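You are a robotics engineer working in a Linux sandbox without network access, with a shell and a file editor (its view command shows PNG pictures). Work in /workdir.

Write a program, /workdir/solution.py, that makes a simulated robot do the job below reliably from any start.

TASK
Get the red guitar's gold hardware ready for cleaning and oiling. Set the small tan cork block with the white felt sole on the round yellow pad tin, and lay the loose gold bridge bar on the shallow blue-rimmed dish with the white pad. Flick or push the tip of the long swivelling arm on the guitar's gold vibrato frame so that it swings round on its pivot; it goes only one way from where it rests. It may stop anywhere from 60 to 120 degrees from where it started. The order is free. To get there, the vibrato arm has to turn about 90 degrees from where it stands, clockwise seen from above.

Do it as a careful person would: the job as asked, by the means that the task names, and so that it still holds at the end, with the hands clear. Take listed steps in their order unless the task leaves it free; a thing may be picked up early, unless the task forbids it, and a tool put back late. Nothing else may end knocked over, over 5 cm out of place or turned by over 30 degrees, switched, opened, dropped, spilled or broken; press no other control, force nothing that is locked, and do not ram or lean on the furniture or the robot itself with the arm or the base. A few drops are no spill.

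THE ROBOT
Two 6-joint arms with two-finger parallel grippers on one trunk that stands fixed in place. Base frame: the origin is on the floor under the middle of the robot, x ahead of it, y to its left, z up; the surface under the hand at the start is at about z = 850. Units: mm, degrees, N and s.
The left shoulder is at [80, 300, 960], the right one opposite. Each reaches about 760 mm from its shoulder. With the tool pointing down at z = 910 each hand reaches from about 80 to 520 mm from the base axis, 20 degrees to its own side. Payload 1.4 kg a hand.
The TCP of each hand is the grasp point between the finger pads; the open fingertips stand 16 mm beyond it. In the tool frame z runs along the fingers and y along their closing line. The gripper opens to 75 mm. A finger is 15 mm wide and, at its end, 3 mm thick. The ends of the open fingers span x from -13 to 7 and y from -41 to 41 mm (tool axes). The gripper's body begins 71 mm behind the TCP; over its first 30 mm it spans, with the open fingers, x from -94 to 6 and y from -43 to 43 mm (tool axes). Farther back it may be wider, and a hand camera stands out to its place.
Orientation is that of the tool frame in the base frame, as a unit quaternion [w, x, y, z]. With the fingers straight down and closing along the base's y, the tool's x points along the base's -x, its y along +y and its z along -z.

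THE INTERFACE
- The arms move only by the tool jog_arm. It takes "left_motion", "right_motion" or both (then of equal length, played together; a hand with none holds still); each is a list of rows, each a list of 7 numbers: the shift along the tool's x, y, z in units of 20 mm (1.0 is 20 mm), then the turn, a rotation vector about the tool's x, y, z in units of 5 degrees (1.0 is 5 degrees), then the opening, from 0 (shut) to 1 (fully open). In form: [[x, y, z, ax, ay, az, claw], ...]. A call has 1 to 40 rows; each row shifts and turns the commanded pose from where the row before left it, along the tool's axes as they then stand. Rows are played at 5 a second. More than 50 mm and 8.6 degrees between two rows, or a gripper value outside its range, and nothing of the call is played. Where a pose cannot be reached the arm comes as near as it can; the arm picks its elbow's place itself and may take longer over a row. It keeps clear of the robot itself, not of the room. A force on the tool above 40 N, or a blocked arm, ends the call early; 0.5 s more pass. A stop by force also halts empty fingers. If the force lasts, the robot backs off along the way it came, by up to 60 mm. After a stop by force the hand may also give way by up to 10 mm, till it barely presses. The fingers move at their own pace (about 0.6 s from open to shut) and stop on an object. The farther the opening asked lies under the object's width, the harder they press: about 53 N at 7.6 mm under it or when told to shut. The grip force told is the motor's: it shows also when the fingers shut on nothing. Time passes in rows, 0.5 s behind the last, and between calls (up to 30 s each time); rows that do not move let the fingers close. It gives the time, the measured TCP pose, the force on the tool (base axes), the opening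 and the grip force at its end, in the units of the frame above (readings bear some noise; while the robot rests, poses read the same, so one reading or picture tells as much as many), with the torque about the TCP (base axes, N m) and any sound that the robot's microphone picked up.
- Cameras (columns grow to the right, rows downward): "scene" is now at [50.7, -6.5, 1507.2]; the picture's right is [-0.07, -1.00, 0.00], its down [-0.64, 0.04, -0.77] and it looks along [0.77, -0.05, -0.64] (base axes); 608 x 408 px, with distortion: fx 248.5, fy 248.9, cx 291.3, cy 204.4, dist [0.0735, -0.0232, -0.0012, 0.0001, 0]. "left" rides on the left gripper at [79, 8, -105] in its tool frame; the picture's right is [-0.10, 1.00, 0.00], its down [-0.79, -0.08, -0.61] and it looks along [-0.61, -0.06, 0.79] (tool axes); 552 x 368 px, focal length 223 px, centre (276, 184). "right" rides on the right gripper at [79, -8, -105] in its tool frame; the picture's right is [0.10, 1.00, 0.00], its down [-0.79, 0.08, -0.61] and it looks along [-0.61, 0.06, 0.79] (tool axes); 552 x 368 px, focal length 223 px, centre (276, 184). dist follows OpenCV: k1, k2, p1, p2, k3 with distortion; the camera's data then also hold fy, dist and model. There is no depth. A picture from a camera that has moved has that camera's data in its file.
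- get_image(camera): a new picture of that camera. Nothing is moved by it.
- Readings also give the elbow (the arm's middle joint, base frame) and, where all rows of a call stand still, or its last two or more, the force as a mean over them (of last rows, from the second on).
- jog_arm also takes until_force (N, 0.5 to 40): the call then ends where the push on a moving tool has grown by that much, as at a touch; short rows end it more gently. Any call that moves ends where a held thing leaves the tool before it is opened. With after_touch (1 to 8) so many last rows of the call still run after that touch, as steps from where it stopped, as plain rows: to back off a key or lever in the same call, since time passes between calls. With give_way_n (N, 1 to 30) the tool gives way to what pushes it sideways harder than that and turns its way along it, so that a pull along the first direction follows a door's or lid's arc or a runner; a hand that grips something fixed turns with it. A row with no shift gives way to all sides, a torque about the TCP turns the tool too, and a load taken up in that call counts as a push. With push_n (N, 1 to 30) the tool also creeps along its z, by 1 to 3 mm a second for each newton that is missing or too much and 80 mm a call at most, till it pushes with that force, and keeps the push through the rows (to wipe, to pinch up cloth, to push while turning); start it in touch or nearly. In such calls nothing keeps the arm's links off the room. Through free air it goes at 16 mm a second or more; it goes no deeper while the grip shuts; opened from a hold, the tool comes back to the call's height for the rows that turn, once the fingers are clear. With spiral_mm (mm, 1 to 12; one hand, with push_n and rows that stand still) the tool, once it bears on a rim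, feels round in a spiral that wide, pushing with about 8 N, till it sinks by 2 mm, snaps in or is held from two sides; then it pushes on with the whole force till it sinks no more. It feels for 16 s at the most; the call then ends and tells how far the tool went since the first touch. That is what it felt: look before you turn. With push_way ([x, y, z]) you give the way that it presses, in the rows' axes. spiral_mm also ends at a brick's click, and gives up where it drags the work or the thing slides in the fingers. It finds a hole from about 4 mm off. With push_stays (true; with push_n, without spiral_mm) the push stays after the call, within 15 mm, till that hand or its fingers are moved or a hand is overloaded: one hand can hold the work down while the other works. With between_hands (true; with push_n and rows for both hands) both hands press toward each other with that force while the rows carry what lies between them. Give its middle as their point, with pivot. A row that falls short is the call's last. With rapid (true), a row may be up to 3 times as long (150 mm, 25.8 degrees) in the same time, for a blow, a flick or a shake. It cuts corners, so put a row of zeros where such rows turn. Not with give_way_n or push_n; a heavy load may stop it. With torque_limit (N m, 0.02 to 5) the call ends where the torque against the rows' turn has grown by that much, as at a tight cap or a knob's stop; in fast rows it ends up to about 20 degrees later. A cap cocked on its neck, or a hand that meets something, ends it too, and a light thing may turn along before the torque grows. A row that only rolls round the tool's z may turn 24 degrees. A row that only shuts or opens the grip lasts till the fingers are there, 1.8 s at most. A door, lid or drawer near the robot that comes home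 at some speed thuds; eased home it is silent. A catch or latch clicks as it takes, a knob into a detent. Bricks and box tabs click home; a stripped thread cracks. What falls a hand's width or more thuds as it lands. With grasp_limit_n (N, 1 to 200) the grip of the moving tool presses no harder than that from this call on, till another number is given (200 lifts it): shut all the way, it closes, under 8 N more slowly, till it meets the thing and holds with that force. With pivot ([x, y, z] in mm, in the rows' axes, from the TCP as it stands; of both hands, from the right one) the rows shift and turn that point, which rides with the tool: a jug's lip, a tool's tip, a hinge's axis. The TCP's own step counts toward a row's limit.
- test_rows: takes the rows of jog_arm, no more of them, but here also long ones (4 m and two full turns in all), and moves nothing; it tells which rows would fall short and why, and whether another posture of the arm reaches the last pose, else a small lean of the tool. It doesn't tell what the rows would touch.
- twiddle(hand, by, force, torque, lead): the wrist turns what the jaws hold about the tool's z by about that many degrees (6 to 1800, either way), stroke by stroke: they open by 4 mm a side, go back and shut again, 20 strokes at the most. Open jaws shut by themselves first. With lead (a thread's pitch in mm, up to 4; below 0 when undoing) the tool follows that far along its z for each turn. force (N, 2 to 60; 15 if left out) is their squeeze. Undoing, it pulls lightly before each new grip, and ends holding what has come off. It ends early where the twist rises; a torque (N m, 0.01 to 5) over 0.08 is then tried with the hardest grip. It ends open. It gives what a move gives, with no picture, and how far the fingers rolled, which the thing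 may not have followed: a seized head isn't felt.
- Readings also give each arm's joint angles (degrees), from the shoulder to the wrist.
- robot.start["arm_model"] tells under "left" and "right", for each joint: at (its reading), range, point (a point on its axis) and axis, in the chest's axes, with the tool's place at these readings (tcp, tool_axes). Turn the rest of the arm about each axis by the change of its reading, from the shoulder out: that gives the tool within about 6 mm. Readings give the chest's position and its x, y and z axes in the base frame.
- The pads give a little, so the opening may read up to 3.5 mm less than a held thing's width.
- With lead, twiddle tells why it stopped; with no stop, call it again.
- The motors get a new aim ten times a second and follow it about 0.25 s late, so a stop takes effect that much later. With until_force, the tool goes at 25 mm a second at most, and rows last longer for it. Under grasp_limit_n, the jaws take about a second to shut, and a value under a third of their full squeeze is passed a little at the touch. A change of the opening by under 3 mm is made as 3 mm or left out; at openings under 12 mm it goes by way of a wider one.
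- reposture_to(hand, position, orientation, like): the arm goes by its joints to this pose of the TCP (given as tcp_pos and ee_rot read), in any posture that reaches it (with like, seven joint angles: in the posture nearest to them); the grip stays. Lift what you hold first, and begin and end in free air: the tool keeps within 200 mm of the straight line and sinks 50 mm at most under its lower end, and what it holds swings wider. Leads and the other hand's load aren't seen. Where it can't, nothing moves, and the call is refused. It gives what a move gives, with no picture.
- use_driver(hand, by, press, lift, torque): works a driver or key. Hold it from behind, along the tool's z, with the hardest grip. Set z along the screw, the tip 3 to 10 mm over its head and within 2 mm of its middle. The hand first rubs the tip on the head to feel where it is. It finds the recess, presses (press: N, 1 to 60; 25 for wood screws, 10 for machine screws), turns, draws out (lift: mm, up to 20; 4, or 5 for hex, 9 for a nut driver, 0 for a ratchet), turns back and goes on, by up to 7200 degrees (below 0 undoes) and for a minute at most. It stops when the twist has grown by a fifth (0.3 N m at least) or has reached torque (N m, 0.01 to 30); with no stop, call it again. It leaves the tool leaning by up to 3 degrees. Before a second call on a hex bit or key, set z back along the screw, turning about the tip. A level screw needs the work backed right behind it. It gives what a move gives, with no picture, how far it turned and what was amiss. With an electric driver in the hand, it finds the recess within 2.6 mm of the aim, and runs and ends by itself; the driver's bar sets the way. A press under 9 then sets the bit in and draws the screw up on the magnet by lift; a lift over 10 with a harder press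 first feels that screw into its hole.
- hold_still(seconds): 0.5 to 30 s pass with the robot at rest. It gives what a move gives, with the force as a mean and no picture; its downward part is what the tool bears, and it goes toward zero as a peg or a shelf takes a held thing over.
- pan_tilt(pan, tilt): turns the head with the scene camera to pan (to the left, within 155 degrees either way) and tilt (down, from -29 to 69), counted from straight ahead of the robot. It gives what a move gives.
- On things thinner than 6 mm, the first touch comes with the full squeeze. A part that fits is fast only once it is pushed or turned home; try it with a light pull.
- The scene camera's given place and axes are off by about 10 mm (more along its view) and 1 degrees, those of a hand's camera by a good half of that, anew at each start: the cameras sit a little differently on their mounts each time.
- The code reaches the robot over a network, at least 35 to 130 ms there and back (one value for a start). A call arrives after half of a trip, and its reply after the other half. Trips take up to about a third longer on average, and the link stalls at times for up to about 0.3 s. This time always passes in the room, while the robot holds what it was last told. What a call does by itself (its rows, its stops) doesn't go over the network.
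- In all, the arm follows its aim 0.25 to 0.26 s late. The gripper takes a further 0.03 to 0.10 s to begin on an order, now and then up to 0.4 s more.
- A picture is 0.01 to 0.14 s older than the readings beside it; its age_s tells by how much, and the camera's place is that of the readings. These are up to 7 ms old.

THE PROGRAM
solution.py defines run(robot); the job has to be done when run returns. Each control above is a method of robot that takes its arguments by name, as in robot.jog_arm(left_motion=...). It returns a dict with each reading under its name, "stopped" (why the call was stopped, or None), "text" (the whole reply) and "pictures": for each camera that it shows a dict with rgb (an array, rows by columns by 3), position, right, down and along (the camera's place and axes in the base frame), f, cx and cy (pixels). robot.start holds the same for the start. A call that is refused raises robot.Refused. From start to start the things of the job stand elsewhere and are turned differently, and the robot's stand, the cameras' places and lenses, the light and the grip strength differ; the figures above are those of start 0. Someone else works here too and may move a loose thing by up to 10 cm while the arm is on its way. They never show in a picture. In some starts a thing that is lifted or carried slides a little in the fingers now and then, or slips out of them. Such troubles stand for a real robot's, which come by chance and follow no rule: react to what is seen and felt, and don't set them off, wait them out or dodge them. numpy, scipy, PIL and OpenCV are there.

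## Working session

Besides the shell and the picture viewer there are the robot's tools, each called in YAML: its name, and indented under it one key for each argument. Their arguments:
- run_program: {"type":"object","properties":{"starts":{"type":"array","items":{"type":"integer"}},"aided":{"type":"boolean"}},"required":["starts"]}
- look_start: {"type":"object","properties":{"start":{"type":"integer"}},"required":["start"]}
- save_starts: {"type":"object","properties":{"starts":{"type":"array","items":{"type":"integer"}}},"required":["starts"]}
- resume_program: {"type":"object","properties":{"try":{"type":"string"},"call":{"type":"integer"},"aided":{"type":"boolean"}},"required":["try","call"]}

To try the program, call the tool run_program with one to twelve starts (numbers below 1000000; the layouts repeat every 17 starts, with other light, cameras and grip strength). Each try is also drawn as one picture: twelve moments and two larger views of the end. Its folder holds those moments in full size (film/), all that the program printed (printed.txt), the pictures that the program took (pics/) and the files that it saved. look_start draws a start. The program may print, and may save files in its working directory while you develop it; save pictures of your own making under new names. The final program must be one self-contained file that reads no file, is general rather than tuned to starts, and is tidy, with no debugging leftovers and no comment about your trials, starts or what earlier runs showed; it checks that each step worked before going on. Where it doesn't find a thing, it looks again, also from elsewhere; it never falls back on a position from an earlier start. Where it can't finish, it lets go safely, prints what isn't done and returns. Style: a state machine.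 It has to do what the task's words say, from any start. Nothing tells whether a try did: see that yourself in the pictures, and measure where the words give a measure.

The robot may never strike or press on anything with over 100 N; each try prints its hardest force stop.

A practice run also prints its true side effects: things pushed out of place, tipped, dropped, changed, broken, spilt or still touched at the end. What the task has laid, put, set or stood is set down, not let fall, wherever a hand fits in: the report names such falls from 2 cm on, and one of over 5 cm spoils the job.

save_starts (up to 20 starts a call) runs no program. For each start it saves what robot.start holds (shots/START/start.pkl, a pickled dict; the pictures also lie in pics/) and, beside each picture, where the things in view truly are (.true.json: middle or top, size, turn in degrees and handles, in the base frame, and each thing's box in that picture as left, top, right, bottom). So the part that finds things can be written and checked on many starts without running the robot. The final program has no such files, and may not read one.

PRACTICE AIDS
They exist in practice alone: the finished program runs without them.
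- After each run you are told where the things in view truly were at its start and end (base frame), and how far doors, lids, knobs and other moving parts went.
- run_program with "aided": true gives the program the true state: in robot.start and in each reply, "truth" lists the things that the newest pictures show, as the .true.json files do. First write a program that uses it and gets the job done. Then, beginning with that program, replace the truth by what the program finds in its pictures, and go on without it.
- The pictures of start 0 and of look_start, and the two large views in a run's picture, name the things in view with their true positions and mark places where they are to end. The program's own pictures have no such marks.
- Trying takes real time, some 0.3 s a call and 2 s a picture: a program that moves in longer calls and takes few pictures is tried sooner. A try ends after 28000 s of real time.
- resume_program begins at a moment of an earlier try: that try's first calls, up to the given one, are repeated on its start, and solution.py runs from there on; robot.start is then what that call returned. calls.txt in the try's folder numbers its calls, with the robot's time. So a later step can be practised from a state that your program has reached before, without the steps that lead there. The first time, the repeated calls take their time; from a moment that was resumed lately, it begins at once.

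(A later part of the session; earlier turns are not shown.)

View /workdir/tmp/b.png

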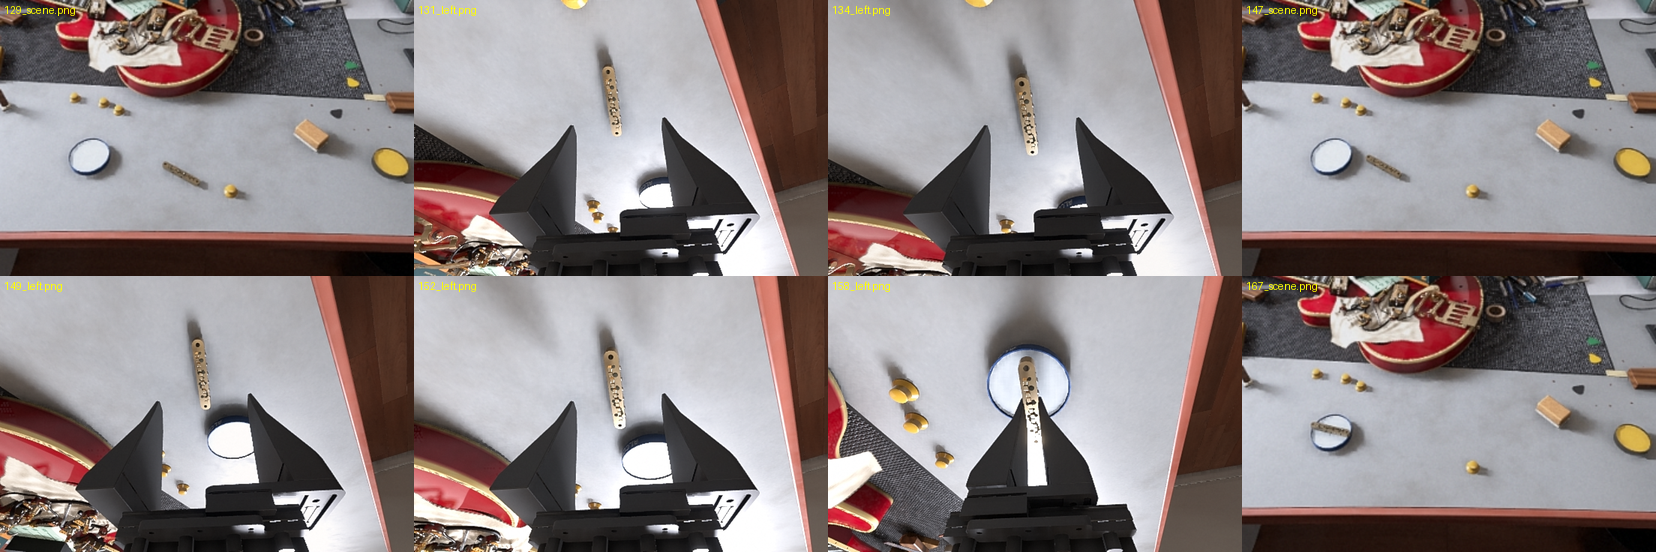

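View /workdir/tmp/c.png

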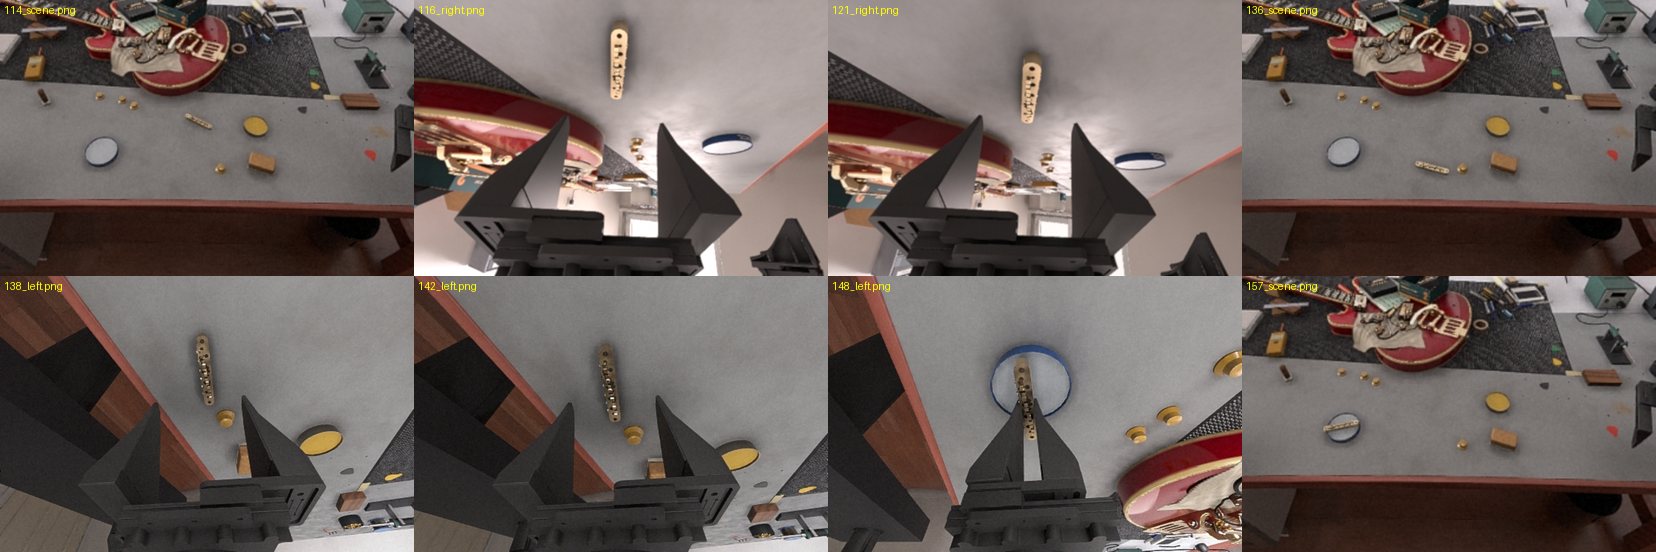

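View /workdir/tmp/d.png

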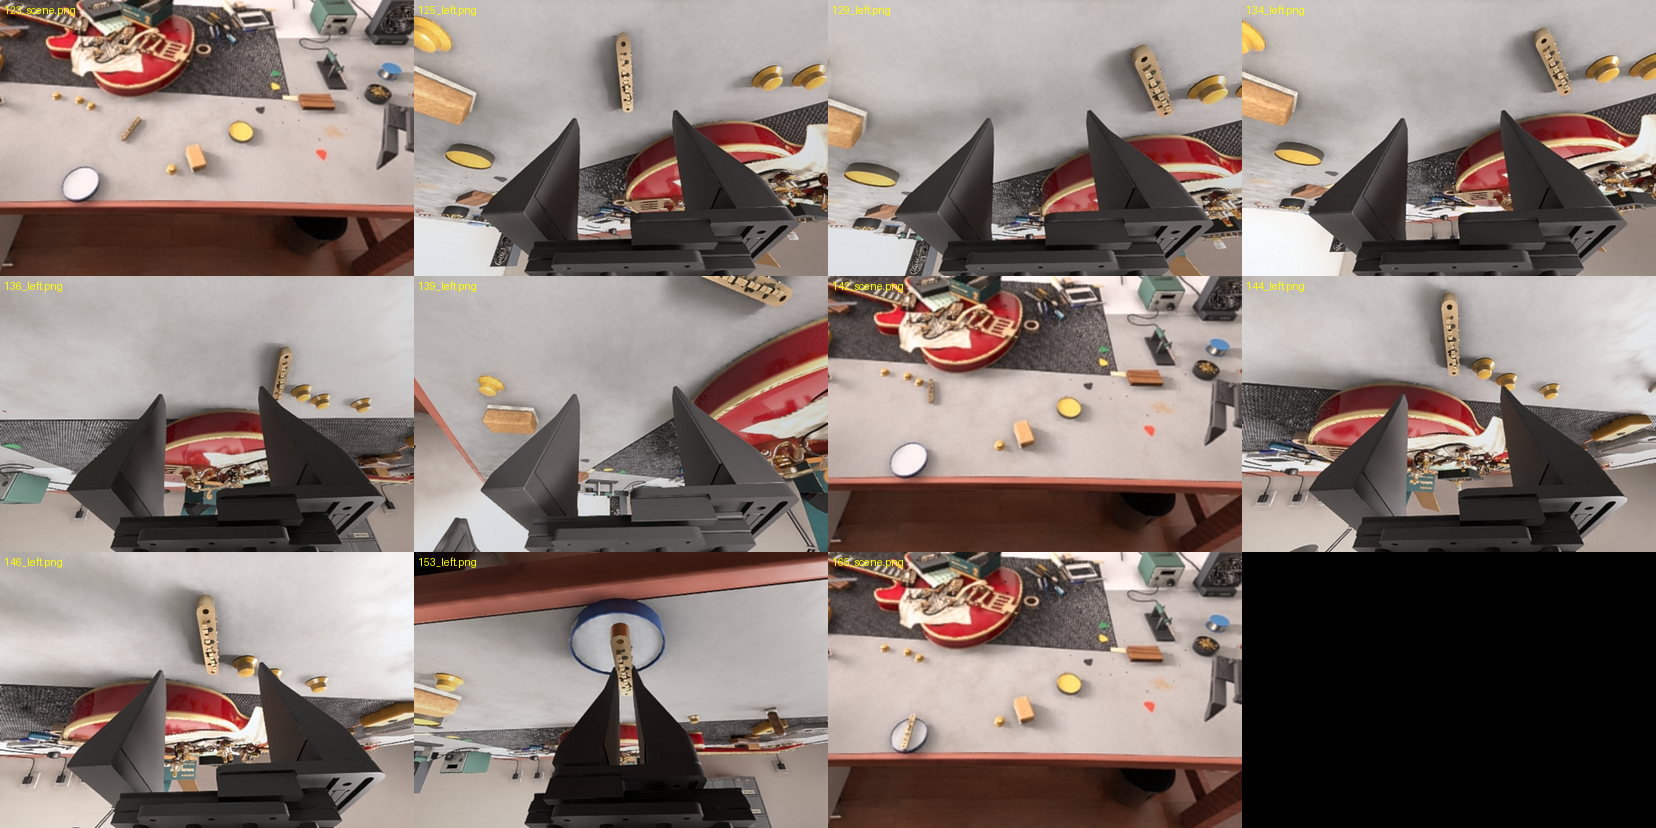

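View /workdir/tmp/e.png

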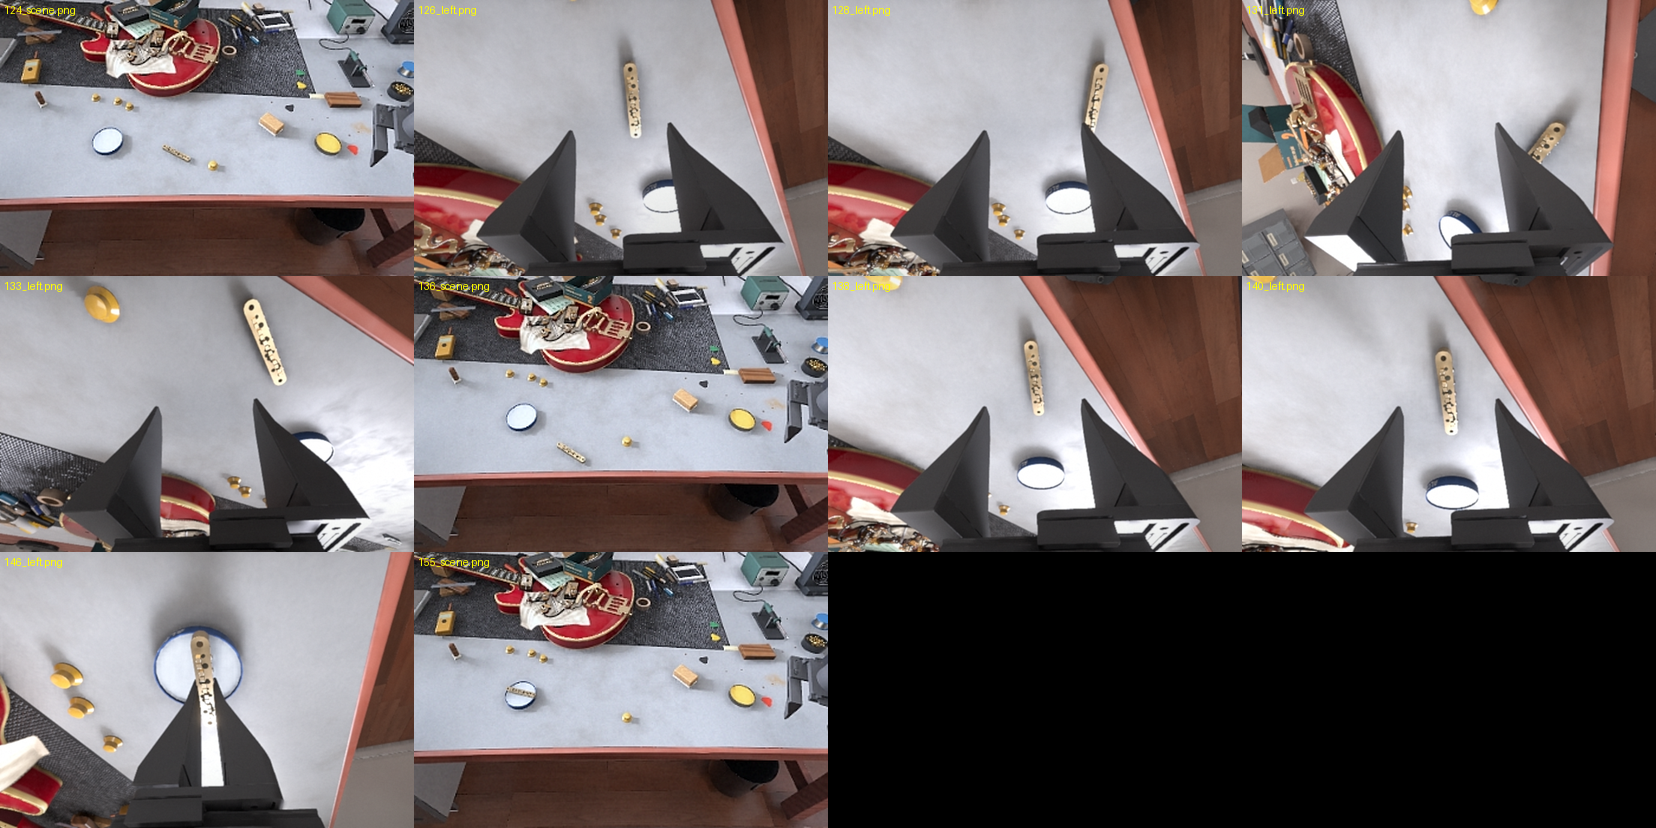

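run_program:
  starts: [604417,617203,629988,642776,655561,668349,681130,693917,706702,719490,732271,745063]

```text
start 604417: the program ran to its end; ended at 261 s after 176 calls; force stops 0; side effects: none; picture: runs/036_start604417/film.png
truly, at the start (base frame, mm): felt polishing block middle [496.0, -88.0, 864.0], turned -9.0 degrees; oil pad tin middle [461.0, -291.0, 856.0], turned 159.0 degrees; gold guitar bridge middle [422.0, 109.0, 857.0], turned -39.0 degrees; alcohol pad dish middle [495.0, 333.0, 856.0], turned -110.0 degrees; vibrato arm middle [813.0, 79.0, 942.0], turned to 0.0 degrees (shut 0.0, open 130.0); guitar pick middle [448.0, -350.0, 851.0], turned -90.0 degrees; gold control knob middle [598.0, 272.0, 857.0], turned -90.0 degrees; guitar pick middle [596.0, -221.0, 851.0], turned 40.0 degrees; gold control knob middle [620.0, 310.0, 857.0], turned -90.0 degrees; soldering block middle [620.0, -385.0, 859.0], turned -90.0 degrees; gold control knob middle [635.0, 380.0, 857.0], turned -90.0 degrees; gold control knob middle [400.0, 30.0, 857.0], turned -90.0 degrees; guitar pick middle [692.0, -279.0, 853.0], turned 110.0 degrees; felt oil dauber middle [610.0, 530.0, 877.0], turned -55.0 degrees; tone link middle [747.0, 248.0, 905.0]; guitar pick middle [750.0, -297.0, 853.0], turned -15.0 degrees
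truly, at the end (base frame, mm): felt polishing block middle [461.0, -293.0, 875.0], turned -31.0 degrees; oil pad tin middle [461.0, -291.0, 856.0], turned 159.0 degrees; gold guitar bridge middle [495.0, 334.0, 868.0], turned -30.0 degrees; alcohol pad dish middle [495.0, 333.0, 856.0], turned -110.0 degrees; vibrato arm middle [822.0, 144.0, 942.0], turned to 81.4 degrees (shut 0.0, open 130.0); guitar pick middle [448.0, -350.0, 851.0], turned -90.0 degrees; felt oil dauber middle [610.0, 530.0, 877.0], turned -55.0 degrees; soldering block middle [620.0, -385.0, 859.0], turned -90.0 degrees; gold control knob middle [598.0, 272.0, 857.0], turned -90.0 degrees; gold control knob middle [635.0, 380.0, 857.0], turned -90.0 degrees; gold control knob middle [620.0, 310.0, 857.0], turned -90.0 degrees; guitar pick middle [596.0, -221.0, 851.0], turned 40.0 degrees; brass wool tip cleaner middle [650.0, -570.0, 863.0], turned -90.0 degrees; guitar pick middle [692.0, -279.0, 853.0], turned 110.0 degrees; gold control knob middle [400.0, 30.0, 857.0], turned -90.0 degrees; soldering iron middle [719.0, -470.0, 898.0], turned 180.0 degrees
truly, parts that move: vibrato arm turns from 0 (shut) to 130 (open) degrees: 0 at the start, 0 to 81.4 on the way, 81.4 at the end; bridge tone pot shaft turns from 0 (shut) to 300 (open) degrees: 205 at the start, 205 to 205 on the way, 205 at the end; bridge volume pot shaft turns from 0 (shut) to 300 (open) degrees: 260 at the start, 260 to 260 on the way, 260 at the end; vibrato rocker turns from -2 (shut) to 12 (open) degrees: -0 at the start, -1 to 0.7 on the way, 0.2 at the end

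start 617203: the program ran to its end; ended at 181 s after 125 calls; force stops 0; side effects: none; picture: runs/036_start617203/film.png
truly, at the start (base frame, mm): felt polishing block middle [421.0, -51.0, 864.0], turned -72.0 degrees; oil pad tin middle [501.0, -198.0, 856.0], turned 3.0 degrees; gold guitar bridge middle [508.0, 7.0, 857.0], turned -17.0 degrees; alcohol pad dish middle [447.0, 292.0, 856.0], turned 114.0 degrees; vibrato arm middle [813.0, 79.0, 942.0], turned to 0.0 degrees (shut 0.0, open 130.0); guitar pick middle [448.0, -350.0, 851.0], turned -90.0 degrees; gold control knob middle [598.0, 272.0, 857.0], turned -90.0 degrees; guitar pick middle [596.0, -221.0, 851.0], turned 40.0 degrees; gold control knob middle [620.0, 310.0, 857.0], turned -90.0 degrees; soldering block middle [620.0, -385.0, 859.0], turned -90.0 degrees; gold control knob middle [635.0, 380.0, 857.0], turned -90.0 degrees; gold control knob middle [400.0, 30.0, 857.0], turned -90.0 degrees; guitar pick middle [692.0, -279.0, 853.0], turned 110.0 degrees; felt oil dauber middle [610.0, 530.0, 877.0], turned -55.0 degrees; tone link middle [747.0, 248.0, 905.0]; guitar pick middle [750.0, -297.0, 853.0], turned -15.0 degrees
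truly, at the end (base frame, mm): felt polishing block middle [496.0, -200.0, 875.0], turned -91.0 degrees; oil pad tin middle [501.0, -198.0, 856.0], turned 3.0 degrees; gold guitar bridge middle [445.0, 296.0, 868.0], turned 15.0 degrees; alcohol pad dish middle [447.0, 292.0, 856.0], turned 114.0 degrees; vibrato arm middle [822.0, 144.0, 942.0], turned to 81.9 degrees (shut 0.0, open 130.0); guitar pick middle [448.0, -350.0, 851.0], turned -90.0 degrees; soldering block middle [620.0, -385.0, 859.0], turned -90.0 degrees; felt oil dauber middle [610.0, 530.0, 877.0], turned -55.0 degrees; gold control knob middle [598.0, 272.0, 857.0], turned -90.0 degrees; gold control knob middle [635.0, 380.0, 857.0], turned -90.0 degrees; gold control knob middle [620.0, 310.0, 857.0], turned -90.0 degrees; guitar pick middle [596.0, -221.0, 851.0], turned 40.0 degrees; brass wool tip cleaner middle [650.0, -570.0, 863.0], turned -90.0 degrees; guitar pick middle [692.0, -279.0, 853.0], turned 110.0 degrees; gold control knob middle [400.0, 30.0, 857.0], turned -90.0 degrees; soldering iron middle [719.0, -470.0, 898.0], turned 180.0 degrees
truly, parts that move: vibrato arm turns from 0 (shut) to 130 (open) degrees: 0 at the start, 0 to 81.9 on the way, 81.9 at the end; bridge tone pot shaft turns from 0 (shut) to 300 (open) degrees: 205 at the start, 205 to 205 on the way, 205 at the end; bridge volume pot shaft turns from 0 (shut) to 300 (open) degrees: 260 at the start, 260 to 260 on the way, 260 at the end; vibrato rocker turns from -2 (shut) to 12 (open) degrees: -0 at the start, -0 to 0.4 on the way, 0.2 at the end

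start 629988: the program ran to its end; ended at 221 s after 148 calls; force stops 0; side effects: none; picture: runs/036_start629988/film.png
truly, at the start (base frame, mm): felt polishing block middle [454.0, -133.0, 864.0], turned 45.0 degrees; oil pad tin middle [531.0, -282.0, 856.0], turned 25.0 degrees; gold guitar bridge middle [463.0, -35.0, 857.0], turned -37.0 degrees; alcohol pad dish middle [453.0, 232.0, 856.0], turned -94.0 degrees; vibrato arm middle [813.0, -21.0, 942.0], turned to 0.0 degrees (shut 0.0, open 130.0); guitar pick middle [448.0, -450.0, 851.0], turned -90.0 degrees; guitar pick middle [596.0, -321.0, 851.0], turned 40.0 degrees; gold control knob middle [400.0, -70.0, 857.0], turned -90.0 degrees; gold control knob middle [598.0, 172.0, 857.0], turned -90.0 degrees; gold control knob middle [635.0, 280.0, 857.0], turned -90.0 degrees; gold control knob middle [620.0, 210.0, 857.0], turned -90.0 degrees; soldering block middle [620.0, -485.0, 859.0], turned -90.0 degrees; guitar pick middle [692.0, -379.0, 853.0], turned 110.0 degrees; guitar pick middle [750.0, -397.0, 853.0], turned -15.0 degrees; tone link middle [747.0, 148.0, 905.0]; neck tone pot middle [762.0, 177.0, 914.0], turned -118.0 degrees
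truly, at the end (base frame, mm): felt polishing block middle [530.0, -281.0, 875.0], turned 14.0 degrees; oil pad tin middle [531.0, -282.0, 856.0], turned 25.0 degrees; gold guitar bridge middle [455.0, 234.0, 868.0], turned -15.0 degrees; alcohol pad dish middle [453.0, 233.0, 856.0], turned -95.0 degrees; vibrato arm middle [822.0, 44.0, 942.0], turned to 81.8 degrees (shut 0.0, open 130.0); guitar pick middle [448.0, -450.0, 851.0], turned -90.0 degrees; felt oil dauber middle [610.0, 430.0, 877.0], turned -55.0 degrees; guitar pick middle [596.0, -321.0, 851.0], turned 40.0 degrees; soldering block middle [620.0, -485.0, 859.0], turned -90.0 degrees; gold control knob middle [635.0, 280.0, 857.0], turned -90.0 degrees; gold control knob middle [400.0, -70.0, 857.0], turned -90.0 degrees; gold control knob middle [620.0, 210.0, 857.0], turned -90.0 degrees; guitar pick middle [692.0, -379.0, 853.0], turned 110.0 degrees; gold control knob middle [598.0, 172.0, 857.0], turned -90.0 degrees; brass wool tip cleaner middle [650.0, -670.0, 863.0], turned -90.0 degrees; guitar pick middle [750.0, -397.0, 853.0], turned -15.0 degrees
truly, parts that move: vibrato arm turns from 0 (shut) to 130 (open) degrees: 0 at the start, 0 to 81.8 on the way, 81.8 at the end; meter key slides from 0 (shut) to 2 (open) mm: -0 at the start, -0 to -0 on the way, -0 at the end; neck tone pot shaft turns from 0 (shut) to 300 (open) degrees: 95 at the start, 95 to 95 on the way, 95 at the end; bridge tone pot shaft turns from 0 (shut) to 300 (open) degrees: 205 at the start, 205 to 205 on the way, 205 at the end; vibrato rocker turns from -2 (shut) to 12 (open) degrees: -0 at the start, -0.6 to 0.4 on the way, 0.2 at the end; bridge volume pot shaft turns from 0 (shut) to 300 (open) degrees: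 260 at the start, 260 to 260 on the way, 260 at the end

start 642776: the program ran to its end; ended at 193 s after 130 calls; force stops 0; side effects: none; picture: runs/036_start642776/film.png
truly, at the start (base frame, mm): felt polishing block middle [524.0, -245.0, 864.0], turned -139.0 degrees; oil pad tin middle [463.0, -385.0, 856.0], turned -152.0 degrees; gold guitar bridge middle [435.0, 26.0, 857.0], turned -121.0 degrees; alcohol pad dish middle [473.0, 212.0, 856.0], turned 31.0 degrees; vibrato arm middle [813.0, -21.0, 942.0], turned to 0.0 degrees (shut 0.0, open 130.0); guitar pick middle [448.0, -450.0, 851.0], turned -90.0 degrees; guitar pick middle [596.0, -321.0, 851.0], turned 40.0 degrees; gold control knob middle [400.0, -70.0, 857.0], turned -90.0 degrees; gold control knob middle [598.0, 172.0, 857.0], turned -90.0 degrees; gold control knob middle [635.0, 280.0, 857.0], turned -90.0 degrees; gold control knob middle [620.0, 210.0, 857.0], turned -90.0 degrees; felt oil dauber middle [610.0, 430.0, 877.0], turned -55.0 degrees; soldering block middle [620.0, -485.0, 859.0], turned -90.0 degrees; guitar pick middle [692.0, -379.0, 853.0], turned 110.0 degrees; guitar pick middle [750.0, -397.0, 853.0], turned -15.0 degrees; tone link middle [747.0, 148.0, 905.0]
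truly, at the end (base frame, mm): felt polishing block middle [462.0, -385.0, 875.0], turned -165.0 degrees; oil pad tin middle [463.0, -385.0, 856.0], turned -152.0 degrees; gold guitar bridge middle [470.0, 211.0, 868.0], turned -91.0 degrees; alcohol pad dish middle [473.0, 212.0, 856.0], turned 31.0 degrees; vibrato arm middle [823.0, 44.0, 942.0], turned to 82.7 degrees (shut 0.0, open 130.0); guitar pick middle [448.0, -450.0, 851.0], turned -90.0 degrees; felt oil dauber middle [610.0, 430.0, 877.0], turned -55.0 degrees; guitar pick middle [596.0, -321.0, 851.0], turned 40.0 degrees; soldering block middle [620.0, -485.0, 859.0], turned -90.0 degrees; gold control knob middle [635.0, 280.0, 857.0], turned -90.0 degrees; gold control knob middle [400.0, -70.0, 857.0], turned -90.0 degrees; gold control knob middle [620.0, 210.0, 857.0], turned -90.0 degrees; guitar pick middle [692.0, -379.0, 853.0], turned 110.0 degrees; gold control knob middle [598.0, 172.0, 857.0], turned -90.0 degrees; brass wool tip cleaner middle [650.0, -670.0, 863.0], turned -90.0 degrees; meter key middle [742.0, 508.0, 875.0], slid to -0.0 (shut 0.0, open 2.0)
truly, parts that move: vibrato arm turns from 0 (shut) to 130 (open) degrees: 0 at the start, 0 to 82.7 on the way, 82.7 at the end; meter key slides from 0 (shut) to 2 (open) mm: -0 at the start, -0 to -0 on the way, -0 at the end; neck tone pot shaft turns from 0 (shut) to 300 (open) degrees: 95 at the start, 95 to 95 on the way, 95 at the end; bridge tone pot shaft turns from 0 (shut) to 300 (open) degrees: 205 at the start, 205 to 205 on the way, 205 at the end; vibrato rocker turns from -2 (shut) to 12 (open) degrees: -0 at the start, -0.2 to 0.6 on the way, 0.2 at the end; bridge volume pot shaft turns from 0 (shut) to 300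 (open) degrees: 260 at the start, 260 to 260 on the way, 260 at the end

start 655561: the program ran to its end; ended at 242 s after 158 calls; force stops 0; side effects: none; picture: runs/036_start655561/film.png
truly, at the start (base frame, mm): felt polishing block middle [410.0, -169.0, 864.0], turned -109.0 degrees; oil pad tin middle [526.0, -173.0, 856.0], turned 56.0 degrees; gold guitar bridge middle [541.0, -16.0, 857.0], turned -121.0 degrees; alcohol pad dish middle [443.0, 230.0, 856.0], turned -61.0 degrees; vibrato arm middle [813.0, -21.0, 942.0], turned to 0.0 degrees (shut 0.0, open 130.0); guitar pick middle [448.0, -450.0, 851.0], turned -90.0 degrees; guitar pick middle [596.0, -321.0, 851.0], turned 40.0 degrees; gold control knob middle [400.0, -70.0, 857.0], turned -90.0 degrees; gold control knob middle [598.0, 172.0, 857.0], turned -90.0 degrees; gold control knob middle [635.0, 280.0, 857.0], turned -90.0 degrees; gold control knob middle [620.0, 210.0, 857.0], turned -90.0 degrees; felt oil dauber middle [610.0, 430.0, 877.0], turned -55.0 degrees; soldering block middle [620.0, -485.0, 859.0], turned -90.0 degrees; guitar pick middle [692.0, -379.0, 853.0], turned 110.0 degrees; tone link middle [747.0, 148.0, 905.0]; neck tone pot middle [762.0, 177.0, 914.0], turned -118.0 degrees
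truly, at the end (base frame, mm): felt polishing block middle [523.0, -173.0, 875.0], turned -150.0 degrees; oil pad tin middle [526.0, -173.0, 856.0], turned 56.0 degrees; gold guitar bridge middle [444.0, 233.0, 868.0], turned -76.0 degrees; alcohol pad dish middle [443.0, 230.0, 856.0], turned -61.0 degrees; vibrato arm middle [823.0, 44.0, 942.0], turned to 82.4 degrees (shut 0.0, open 130.0); guitar pick middle [448.0, -450.0, 851.0], turned -90.0 degrees; felt oil dauber middle [610.0, 430.0, 877.0], turned -55.0 degrees; guitar pick middle [596.0, -321.0, 851.0], turned 40.0 degrees; soldering block middle [620.0, -485.0, 859.0], turned -90.0 degrees; gold control knob middle [635.0, 280.0, 857.0], turned -90.0 degrees; gold control knob middle [400.0, -70.0, 857.0], turned -90.0 degrees; gold control knob middle [620.0, 210.0, 857.0], turned -90.0 degrees; guitar pick middle [692.0, -379.0, 853.0], turned 110.0 degrees; gold control knob middle [598.0, 172.0, 857.0], turned -90.0 degrees; brass wool tip cleaner middle [650.0, -670.0, 863.0], turned -90.0 degrees; guitar pick middle [750.0, -397.0, 853.0], turned -15.0 degrees
truly, parts that move: vibrato arm turns from 0 (shut) to 130 (open) degrees: 0 at the start, 0 to 82.4 on the way, 82.4 at the end; meter key slides from 0 (shut) to 2 (open) mm: -0 at the start, -0 to -0 on the way, -0 at the end; neck tone pot shaft turns from 0 (shut) to 300 (open) degrees: 95 at the start, 95 to 95 on the way, 95 at the end; bridge tone pot shaft turns from 0 (shut) to 300 (open) degrees: 205 at the start, 205 to 205 on the way, 205 at the end; vibrato rocker turns from -2 (shut) to 12 (open) degrees: -0 at the start, -0.1 to 0.5 on the way, 0.2 at the end; bridge volume pot shaft turns from 0 (shut) to 300 (open) degrees: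 260 at the start, 260 to 260 on the way, 260 at the end

start 668349: the program ran to its end; ended at 210 s after 143 calls; force stops 0; side effects: none; picture: runs/036_start668349/film.png
truly, at the start (base frame, mm): felt polishing block middle [510.0, -154.0, 864.0], turned 50.0 degrees; oil pad tin middle [427.0, -270.0, 856.0], turned -66.0 degrees; gold guitar bridge middle [537.0, 20.0, 857.0], turned 126.0 degrees; alcohol pad dish middle [457.0, 222.0, 856.0], turned -27.0 degrees; vibrato arm middle [813.0, 79.0, 942.0], turned to 0.0 degrees (shut 0.0, open 130.0); guitar pick middle [448.0, -350.0, 851.0], turned -90.0 degrees; gold control knob middle [598.0, 272.0, 857.0], turned -90.0 degrees; guitar pick middle [596.0, -221.0, 851.0], turned 40.0 degrees; gold control knob middle [620.0, 310.0, 857.0], turned -90.0 degrees; soldering block middle [620.0, -385.0, 859.0], turned -90.0 degrees; gold control knob middle [635.0, 380.0, 857.0], turned -90.0 degrees; gold control knob middle [400.0, 30.0, 857.0], turned -90.0 degrees; guitar pick middle [692.0, -279.0, 853.0], turned 110.0 degrees; felt oil dauber middle [610.0, 530.0, 877.0], turned -55.0 degrees; tone link middle [747.0, 248.0, 905.0]; guitar pick middle [750.0, -297.0, 853.0], turned -15.0 degrees
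truly, at the end (base frame, mm): felt polishing block middle [428.0, -274.0, 875.0], turned 30.0 degrees; oil pad tin middle [427.0, -270.0, 856.0], turned -66.0 degrees; gold guitar bridge middle [454.0, 224.0, 868.0], turned 150.0 degrees; alcohol pad dish middle [457.0, 222.0, 856.0], turned -27.0 degrees; vibrato arm middle [823.0, 145.0, 942.0], turned to 83.4 degrees (shut 0.0, open 130.0); guitar pick middle [448.0, -350.0, 851.0], turned -90.0 degrees; soldering block middle [620.0, -385.0, 859.0], turned -90.0 degrees; felt oil dauber middle [610.0, 530.0, 877.0], turned -55.0 degrees; gold control knob middle [598.0, 272.0, 857.0], turned -90.0 degrees; gold control knob middle [635.0, 380.0, 857.0], turned -90.0 degrees; gold control knob middle [620.0, 310.0, 857.0], turned -90.0 degrees; guitar pick middle [596.0, -221.0, 851.0], turned 40.0 degrees; brass wool tip cleaner middle [650.0, -570.0, 863.0], turned -90.0 degrees; guitar pick middle [692.0, -279.0, 853.0], turned 110.0 degrees; gold control knob middle [400.0, 30.0, 857.0], turned -90.0 degrees; soldering iron middle [719.0, -470.0, 898.0], turned 180.0 degrees
truly, parts that move: vibrato arm turns from 0 (shut) to 130 (open) degrees: 0 at the start, 0 to 83.4 on the way, 83.4 at the end; bridge tone pot shaft turns from 0 (shut) to 300 (open) degrees: 205 at the start, 205 to 205 on the way, 205 at the end; bridge volume pot shaft turns from 0 (shut) to 300 (open) degrees: 260 at the start, 260 to 260 on the way, 260 at the end; vibrato rocker turns from -2 (shut) to 12 (open) degrees: -0 at the start, -0.3 to 0.5 on the way, 0.2 at the end; neck tone pot shaft turns from 0 (shut) to 300 (open) degrees: 95 at the start, 95 to 95 on the way, 95 at the end

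start 681130: the program ran to its end; ended at 166 s after 122 calls; force stops 0; side effects: none; picture: runs/036_start681130/film.png
truly, at the start (base frame, mm): felt polishing block middle [555.0, -63.0, 864.0], turned 56.0 degrees; oil pad tin middle [388.0, -67.0, 856.0], turned -96.0 degrees; gold guitar bridge middle [416.0, 175.0, 857.0], turned -178.0 degrees; alcohol pad dish middle [438.0, 312.0, 856.0], turned 82.0 degrees; vibrato arm middle [813.0, 179.0, 942.0], turned to 0.0 degrees (shut 0.0, open 130.0); guitar pick middle [448.0, -250.0, 851.0], turned -90.0 degrees; gold control knob middle [400.0, 130.0, 857.0], turned -90.0 degrees; soldering block middle [620.0, -285.0, 859.0], turned -90.0 degrees; guitar pick middle [596.0, -121.0, 851.0], turned 40.0 degrees; brass wool tip cleaner middle [650.0, -470.0, 863.0], turned -90.0 degrees; guitar pick middle [692.0, -179.0, 853.0], turned 110.0 degrees; soldering iron middle [719.0, -370.0, 898.0], turned 180.0 degrees; tone link middle [747.0, 348.0, 905.0]; iron stand middle [745.0, -370.0, 878.0], turned -90.0 degrees; copper earth claw middle [595.0, -605.0, 854.0], turned -65.0 degrees; guitar pick middle [750.0, -197.0, 853.0], turned -15.0 degrees
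truly, at the end (base frame, mm): felt polishing block middle [385.0, -67.0, 875.0], turned 60.0 degrees; oil pad tin middle [388.0, -67.0, 856.0], turned -96.0 degrees; gold guitar bridge middle [434.0, 314.0, 868.0], turned -150.0 degrees; alcohol pad dish middle [436.0, 315.0, 856.0], turned 82.0 degrees; vibrato arm middle [823.0, 244.0, 942.0], turned to 83.0 degrees (shut 0.0, open 130.0); guitar pick middle [448.0, -250.0, 851.0], turned -90.0 degrees; gold control knob middle [598.0, 372.0, 857.0], turned -90.0 degrees; gold control knob middle [620.0, 410.0, 857.0], turned -90.0 degrees; gold control knob middle [400.0, 130.0, 857.0], turned -90.0 degrees; gold control knob middle [635.0, 480.0, 857.0], turned -90.0 degrees; soldering block middle [620.0, -285.0, 859.0], turned -90.0 degrees; brass wool tip cleaner middle [650.0, -470.0, 863.0], turned -90.0 degrees; copper earth claw middle [595.0, -605.0, 854.0], turned -65.0 degrees; felt oil dauber middle [610.0, 630.0, 877.0], turned -55.0 degrees; copper earth claw middle [655.0, -600.0, 854.0], turned 70.0 degrees; copper earth claw middle [625.0, -660.0, 854.0], turned -140.0 degrees
truly, parts that move: vibrato arm turns from 0 (shut) to 130 (open) degrees: 0 at the start, 0 to 83 on the way, 83 at the end; vibrato rocker turns from -2 (shut) to 12 (open) degrees: -0 at the start, -0 to 0.9 on the way, 0.2 at the end; neck tone pot shaft turns from 0 (shut) to 300 (open) degrees: 95 at the start, 95 to 95 on the way, 95 at the end; bridge volume pot shaft turns from 0 (shut) to 300 (open) degrees: 260 at the start, 260 to 260 on the way, 260 at the end; bridge tone pot shaft turns from 0 (shut) to 300 (open) degrees: 205 at the start, 205 to 205 on the way, 205 at the end

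start 693917: the program ran to its end; ended at 222 s after 159 calls; force stops 0; side effects: none; picture: runs/036_start693917/film.png
truly, at the start (base frame, mm): felt polishing block middle [510.0, -154.0, 864.0], turned 50.0 degrees; oil pad tin middle [427.0, -270.0, 856.0], turned -66.0 degrees; gold guitar bridge middle [537.0, 20.0, 857.0], turned 126.0 degrees; alcohol pad dish middle [457.0, 222.0, 856.0], turned -27.0 degrees; vibrato arm middle [813.0, 79.0, 942.0], turned to 0.0 degrees (shut 0.0, open 130.0); guitar pick middle [448.0, -350.0, 851.0], turned -90.0 degrees; gold control knob middle [598.0, 272.0, 857.0], turned -90.0 degrees; guitar pick middle [596.0, -221.0, 851.0], turned 40.0 degrees; gold control knob middle [620.0, 310.0, 857.0], turned -90.0 degrees; soldering block middle [620.0, -385.0, 859.0], turned -90.0 degrees; gold control knob middle [635.0, 380.0, 857.0], turned -90.0 degrees; gold control knob middle [400.0, 30.0, 857.0], turned -90.0 degrees; guitar pick middle [692.0, -279.0, 853.0], turned 110.0 degrees; felt oil dauber middle [610.0, 530.0, 877.0], turned -55.0 degrees; tone link middle [747.0, 248.0, 905.0]; guitar pick middle [750.0, -297.0, 853.0], turned -15.0 degrees
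truly, at the end (base frame, mm): felt polishing block middle [427.0, -273.0, 875.0], turned 29.0 degrees; oil pad tin middle [427.0, -270.0, 856.0], turned -66.0 degrees; gold guitar bridge middle [452.0, 228.0, 867.0], turned 150.0 degrees; alcohol pad dish middle [457.0, 222.0, 856.0], turned -27.0 degrees; vibrato arm middle [817.0, 139.0, 942.0], turned to 73.3 degrees (shut 0.0, open 130.0); guitar pick middle [448.0, -350.0, 851.0], turned -90.0 degrees; soldering block middle [620.0, -385.0, 859.0], turned -90.0 degrees; felt oil dauber middle [610.0, 530.0, 877.0], turned -55.0 degrees; gold control knob middle [598.0, 272.0, 857.0], turned -90.0 degrees; gold control knob middle [635.0, 380.0, 857.0], turned -90.0 degrees; gold control knob middle [620.0, 310.0, 857.0], turned -90.0 degrees; guitar pick middle [596.0, -221.0, 851.0], turned 40.0 degrees; brass wool tip cleaner middle [650.0, -570.0, 863.0], turned -90.0 degrees; guitar pick middle [692.0, -279.0, 853.0], turned 110.0 degrees; copper earth claw middle [595.0, -705.0, 854.0], turned -65.0 degrees; gold control knob middle [400.0, 30.0, 857.0], turned -90.0 degrees
truly, parts that move: vibrato arm turns from 0 (shut) to 130 (open) degrees: 0 at the start, 0 to 75.5 on the way, 73.3 at the end; bridge tone pot shaft turns from 0 (shut) to 300 (open) degrees: 205 at the start, 205 to 205 on the way, 205 at the end; bridge volume pot shaft turns from 0 (shut) to 300 (open) degrees: 260 at the start, 260 to 260 on the way, 260 at the end; vibrato rocker turns from -2 (shut) to 12 (open) degrees: -0 at the start, -0 to 0.8 on the way, 0.1 at the end; neck tone pot shaft turns from 0 (shut) to 300 (open) degrees: 95 at the start, 95 to 95 on the way, 95 at the end

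start 706702: the program ran to its end; ended at 204 s after 148 calls; force stops 0; side effects: none; picture: runs/036_start706702/film.png
truly, at the start (base frame, mm): felt polishing block middle [462.0, -35.0, 864.0], turned 125.0 degrees; oil pad tin middle [533.0, -170.0, 856.0], turned -67.0 degrees; gold guitar bridge middle [467.0, 133.0, 857.0], turned -130.0 degrees; alcohol pad dish middle [443.0, 284.0, 856.0], turned -59.0 degrees; vibrato arm middle [813.0, 79.0, 942.0], turned to 0.0 degrees (shut 0.0, open 130.0); guitar pick middle [448.0, -350.0, 851.0], turned -90.0 degrees; gold control knob middle [598.0, 272.0, 857.0], turned -90.0 degrees; guitar pick middle [596.0, -221.0, 851.0], turned 40.0 degrees; gold control knob middle [620.0, 310.0, 857.0], turned -90.0 degrees; soldering block middle [620.0, -385.0, 859.0], turned -90.0 degrees; gold control knob middle [400.0, 30.0, 857.0], turned -90.0 degrees; guitar pick middle [692.0, -279.0, 853.0], turned 110.0 degrees; felt oil dauber middle [610.0, 530.0, 877.0], turned -55.0 degrees; tone link middle [747.0, 248.0, 905.0]; guitar pick middle [750.0, -297.0, 853.0], turned -15.0 degrees; neck tone pot middle [762.0, 277.0, 914.0], turned -118.0 degrees
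truly, at the end (base frame, mm): felt polishing block middle [532.0, -173.0, 875.0], turned 105.0 degrees; oil pad tin middle [533.0, -170.0, 856.0], turned -67.0 degrees; gold guitar bridge middle [444.0, 284.0, 867.0], turned -106.0 degrees; alcohol pad dish middle [443.0, 284.0, 856.0], turned -59.0 degrees; vibrato arm middle [822.0, 143.0, 942.0], turned to 81.1 degrees (shut 0.0, open 130.0); guitar pick middle [448.0, -350.0, 851.0], turned -90.0 degrees; felt oil dauber middle [610.0, 530.0, 877.0], turned -55.0 degrees; soldering block middle [620.0, -385.0, 859.0], turned -90.0 degrees; gold control knob middle [598.0, 272.0, 857.0], turned -90.0 degrees; gold control knob middle [635.0, 380.0, 857.0], turned -90.0 degrees; gold control knob middle [620.0, 310.0, 857.0], turned -90.0 degrees; guitar pick middle [596.0, -221.0, 851.0], turned 40.0 degrees; brass wool tip cleaner middle [650.0, -570.0, 863.0], turned -90.0 degrees; guitar pick middle [692.0, -279.0, 853.0], turned 110.0 degrees; gold control knob middle [400.0, 30.0, 857.0], turned -90.0 degrees; soldering iron middle [719.0, -470.0, 898.0], turned 180.0 degrees
truly, parts that move: vibrato arm turns from 0 (shut) to 130 (open) degrees: 0 at the start, 0 to 81.1 on the way, 81.1 at the end; bridge tone pot shaft turns from 0 (shut) to 300 (open) degrees: 205 at the start, 205 to 205 on the way, 205 at the end; bridge volume pot shaft turns from 0 (shut) to 300 (open) degrees: 260 at the start, 260 to 260 on the way, 260 at the end; vibrato rocker turns from -2 (shut) to 12 (open) degrees: -0 at the start, -0.1 to 0.7 on the way, 0.2 at the end

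start 719490: the program ran to its end; ended at 199 s after 140 calls; force stops 0; side effects: none; picture: runs/036_start719490/film.png
truly, at the start (base frame, mm): felt polishing block middle [496.0, -88.0, 864.0], turned -9.0 degrees; oil pad tin middle [461.0, -291.0, 856.0], turned 159.0 degrees; gold guitar bridge middle [422.0, 109.0, 857.0], turned -39.0 degrees; alcohol pad dish middle [495.0, 333.0, 856.0], turned -110.0 degrees; vibrato arm middle [813.0, 79.0, 942.0], turned to 0.0 degrees (shut 0.0, open 130.0); guitar pick middle [448.0, -350.0, 851.0], turned -90.0 degrees; gold control knob middle [598.0, 272.0, 857.0], turned -90.0 degrees; guitar pick middle [596.0, -221.0, 851.0], turned 40.0 degrees; gold control knob middle [620.0, 310.0, 857.0], turned -90.0 degrees; soldering block middle [620.0, -385.0, 859.0], turned -90.0 degrees; gold control knob middle [400.0, 30.0, 857.0], turned -90.0 degrees; guitar pick middle [692.0, -279.0, 853.0], turned 110.0 degrees; felt oil dauber middle [610.0, 530.0, 877.0], turned -55.0 degrees; tone link middle [747.0, 248.0, 905.0]; guitar pick middle [750.0, -297.0, 853.0], turned -15.0 degrees; neck tone pot middle [762.0, 277.0, 914.0], turned -118.0 degrees
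truly, at the end (base frame, mm): felt polishing block middle [459.0, -293.0, 875.0], turned -31.0 degrees; oil pad tin middle [461.0, -291.0, 856.0], turned 159.0 degrees; gold guitar bridge middle [488.0, 333.0, 868.0], turned -31.0 degrees; alcohol pad dish middle [495.0, 333.0, 856.0], turned -110.0 degrees; vibrato arm middle [822.0, 144.0, 942.0], turned to 81.4 degrees (shut 0.0, open 130.0); guitar pick middle [448.0, -350.0, 851.0], turned -90.0 degrees; soldering block middle [620.0, -385.0, 859.0], turned -90.0 degrees; felt oil dauber middle [610.0, 530.0, 877.0], turned -55.0 degrees; gold control knob middle [598.0, 272.0, 857.0], turned -90.0 degrees; gold control knob middle [635.0, 380.0, 857.0], turned -90.0 degrees; gold control knob middle [620.0, 310.0, 857.0], turned -90.0 degrees; guitar pick middle [596.0, -221.0, 851.0], turned 40.0 degrees; brass wool tip cleaner middle [650.0, -570.0, 863.0], turned -90.0 degrees; guitar pick middle [692.0, -279.0, 853.0], turned 110.0 degrees; copper earth claw middle [595.0, -705.0, 854.0], turned -65.0 degrees; gold control knob middle [400.0, 30.0, 857.0], turned -90.0 degrees
truly, parts that move: vibrato arm turns from 0 (shut) to 130 (open) degrees: 0 at the start, 0 to 81.4 on the way, 81.4 at the end; bridge tone pot shaft turns from 0 (shut) to 300 (open) degrees: 205 at the start, 205 to 205 on the way, 205 at the end; bridge volume pot shaft turns from 0 (shut) to 300 (open) degrees: 260 at the start, 260 to 260 on the way, 260 at the end; vibrato rocker turns from -2 (shut) to 12 (open) degrees: -0 at the start, -0.3 to 0.8 on the way, 0.2 at the end

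start 732271: the program ran to its end; ended at 198 s after 134 calls; force stops 0; side effects: none; picture: runs/036_start732271/film.png
truly, at the start (base frame, mm): felt polishing block middle [425.0, -122.0, 864.0], turned -171.0 degrees; oil pad tin middle [526.0, -259.0, 856.0], turned 118.0 degrees; gold guitar bridge middle [462.0, -8.0, 857.0], turned 167.0 degrees; alcohol pad dish middle [459.0, 144.0, 856.0], turned 54.0 degrees; vibrato arm middle [813.0, -21.0, 942.0], turned to 0.0 degrees (shut 0.0, open 130.0); guitar pick middle [448.0, -450.0, 851.0], turned -90.0 degrees; guitar pick middle [596.0, -321.0, 851.0], turned 40.0 degrees; gold control knob middle [400.0, -70.0, 857.0], turned -90.0 degrees; gold control knob middle [635.0, 280.0, 857.0], turned -90.0 degrees; gold control knob middle [598.0, 172.0, 857.0], turned -90.0 degrees; gold control knob middle [620.0, 210.0, 857.0], turned -90.0 degrees; soldering block middle [620.0, -485.0, 859.0], turned -90.0 degrees; guitar pick middle [692.0, -379.0, 853.0], turned 110.0 degrees; guitar pick middle [750.0, -397.0, 853.0], turned -15.0 degrees; tone link middle [747.0, 148.0, 905.0]; neck tone pot middle [762.0, 177.0, 914.0], turned -118.0 degrees
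truly, at the end (base frame, mm): felt polishing block middle [524.0, -258.0, 875.0], turned 74.0 degrees; oil pad tin middle [526.0, -259.0, 856.0], turned 118.0 degrees; gold guitar bridge middle [459.0, 144.0, 868.0], turned 179.0 degrees; alcohol pad dish middle [459.0, 144.0, 856.0], turned 54.0 degrees; vibrato arm middle [821.0, 43.0, 942.0], turned to 80.1 degrees (shut 0.0, open 130.0); guitar pick middle [448.0, -450.0, 851.0], turned -90.0 degrees; felt oil dauber middle [610.0, 430.0, 877.0], turned -55.0 degrees; guitar pick middle [596.0, -321.0, 851.0], turned 40.0 degrees; soldering block middle [620.0, -485.0, 859.0], turned -90.0 degrees; gold control knob middle [635.0, 280.0, 857.0], turned -90.0 degrees; gold control knob middle [400.0, -70.0, 857.0], turned -90.0 degrees; gold control knob middle [620.0, 210.0, 857.0], turned -90.0 degrees; guitar pick middle [692.0, -379.0, 853.0], turned 110.0 degrees; gold control knob middle [598.0, 172.0, 857.0], turned -90.0 degrees; brass wool tip cleaner middle [650.0, -670.0, 863.0], turned -90.0 degrees; meter key middle [742.0, 508.0, 875.0], slid to -0.0 (shut 0.0, open 2.0)
truly, parts that move: vibrato arm turns from 0 (shut) to 130 (open) degrees: 0 at the start, 0 to 80.1 on the way, 80.1 at the end; meter key slides from 0 (shut) to 2 (open) mm: -0 at the start, -0 to -0 on the way, -0 at the end; neck tone pot shaft turns from 0 (shut) to 300 (open) degrees: 95 at the start, 95 to 95 on the way, 95 at the end; bridge tone pot shaft turns from 0 (shut) to 300 (open) degrees: 205 at the start, 205 to 205 on the way, 205 at the end; vibrato rocker turns from -2 (shut) to 12 (open) degrees: -0 at the start, -0.2 to 0.2 on the way, 0.2 at the end; bridge volume pot shaft turns from 0 (shut) to 300 (open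) degrees: 260 at the start, 260 to 260 on the way, 260 at the end

start 745063: the program ran to its end; ended at 206 s after 141 calls; force stops 0; side effects: none; picture: runs/036_start745063/film.png
truly, at the start (base frame, mm): felt polishing block middle [446.0, -44.0, 864.0], turned 104.0 degrees; oil pad tin middle [521.0, -170.0, 856.0], turned 31.0 degrees; gold guitar bridge middle [469.0, 180.0, 857.0], turned -77.0 degrees; alcohol pad dish middle [522.0, 290.0, 856.0], turned 98.0 degrees; vibrato arm middle [813.0, 179.0, 942.0], turned to 0.0 degrees (shut 0.0, open 130.0); guitar pick middle [448.0, -250.0, 851.0], turned -90.0 degrees; gold control knob middle [400.0, 130.0, 857.0], turned -90.0 degrees; soldering block middle [620.0, -285.0, 859.0], turned -90.0 degrees; gold control knob middle [620.0, 410.0, 857.0], turned -90.0 degrees; guitar pick middle [596.0, -121.0, 851.0], turned 40.0 degrees; brass wool tip cleaner middle [650.0, -470.0, 863.0], turned -90.0 degrees; guitar pick middle [692.0, -179.0, 853.0], turned 110.0 degrees; soldering iron middle [719.0, -370.0, 898.0], turned 180.0 degrees; tone link middle [747.0, 348.0, 905.0]; iron stand middle [745.0, -370.0, 878.0], turned -90.0 degrees; copper earth claw middle [595.0, -605.0, 854.0], turned -65.0 degrees
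truly, at the end (base frame, mm): felt polishing block middle [520.0, -171.0, 875.0], turned 31.0 degrees; oil pad tin middle [521.0, -170.0, 856.0], turned 31.0 degrees; gold guitar bridge middle [520.0, 290.0, 868.0], turned -15.0 degrees; alcohol pad dish middle [522.0, 290.0, 856.0], turned 98.0 degrees; vibrato arm middle [823.0, 245.0, 942.0], turned to 83.4 degrees (shut 0.0, open 130.0); guitar pick middle [448.0, -250.0, 851.0], turned -90.0 degrees; gold control knob middle [598.0, 372.0, 857.0], turned -90.0 degrees; gold control knob middle [396.0, 137.0, 857.0], turned -84.0 degrees; gold control knob middle [620.0, 410.0, 857.0], turned -90.0 degrees; gold control knob middle [635.0, 480.0, 857.0], turned -90.0 degrees; soldering block middle [620.0, -285.0, 859.0], turned -90.0 degrees; brass wool tip cleaner middle [650.0, -470.0, 863.0], turned -90.0 degrees; copper earth claw middle [595.0, -605.0, 854.0], turned -65.0 degrees; felt oil dauber middle [610.0, 630.0, 877.0], turned -55.0 degrees; copper earth claw middle [655.0, -600.0, 854.0], turned 70.0 degrees; copper earth claw middle [625.0, -660.0, 854.0], turned -140.0 degrees
truly, parts that move: vibrato arm turns from 0 (shut) to 130 (open) degrees: 0 at the start, 0 to 83.4 on the way, 83.4 at the end; vibrato rocker turns from -2 (shut) to 12 (open) degrees: -0 at the start, -0.3 to 0.5 on the way, 0.2 at the end; bridge tone pot shaft turns from 0 (shut) to 300 (open) degrees: 205 at the start, 205 to 205 on the way, 205 at the end; bridge volume pot shaft turns from 0 (shut) to 300 (open) degrees: 260 at the start, 260 to 260 on the way, 260 at the end; neck tone pot shaft turns from 0 (shut) to 300 (open) degrees: 95 at the start, 95 to 95 on the way, 95 at the end
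```

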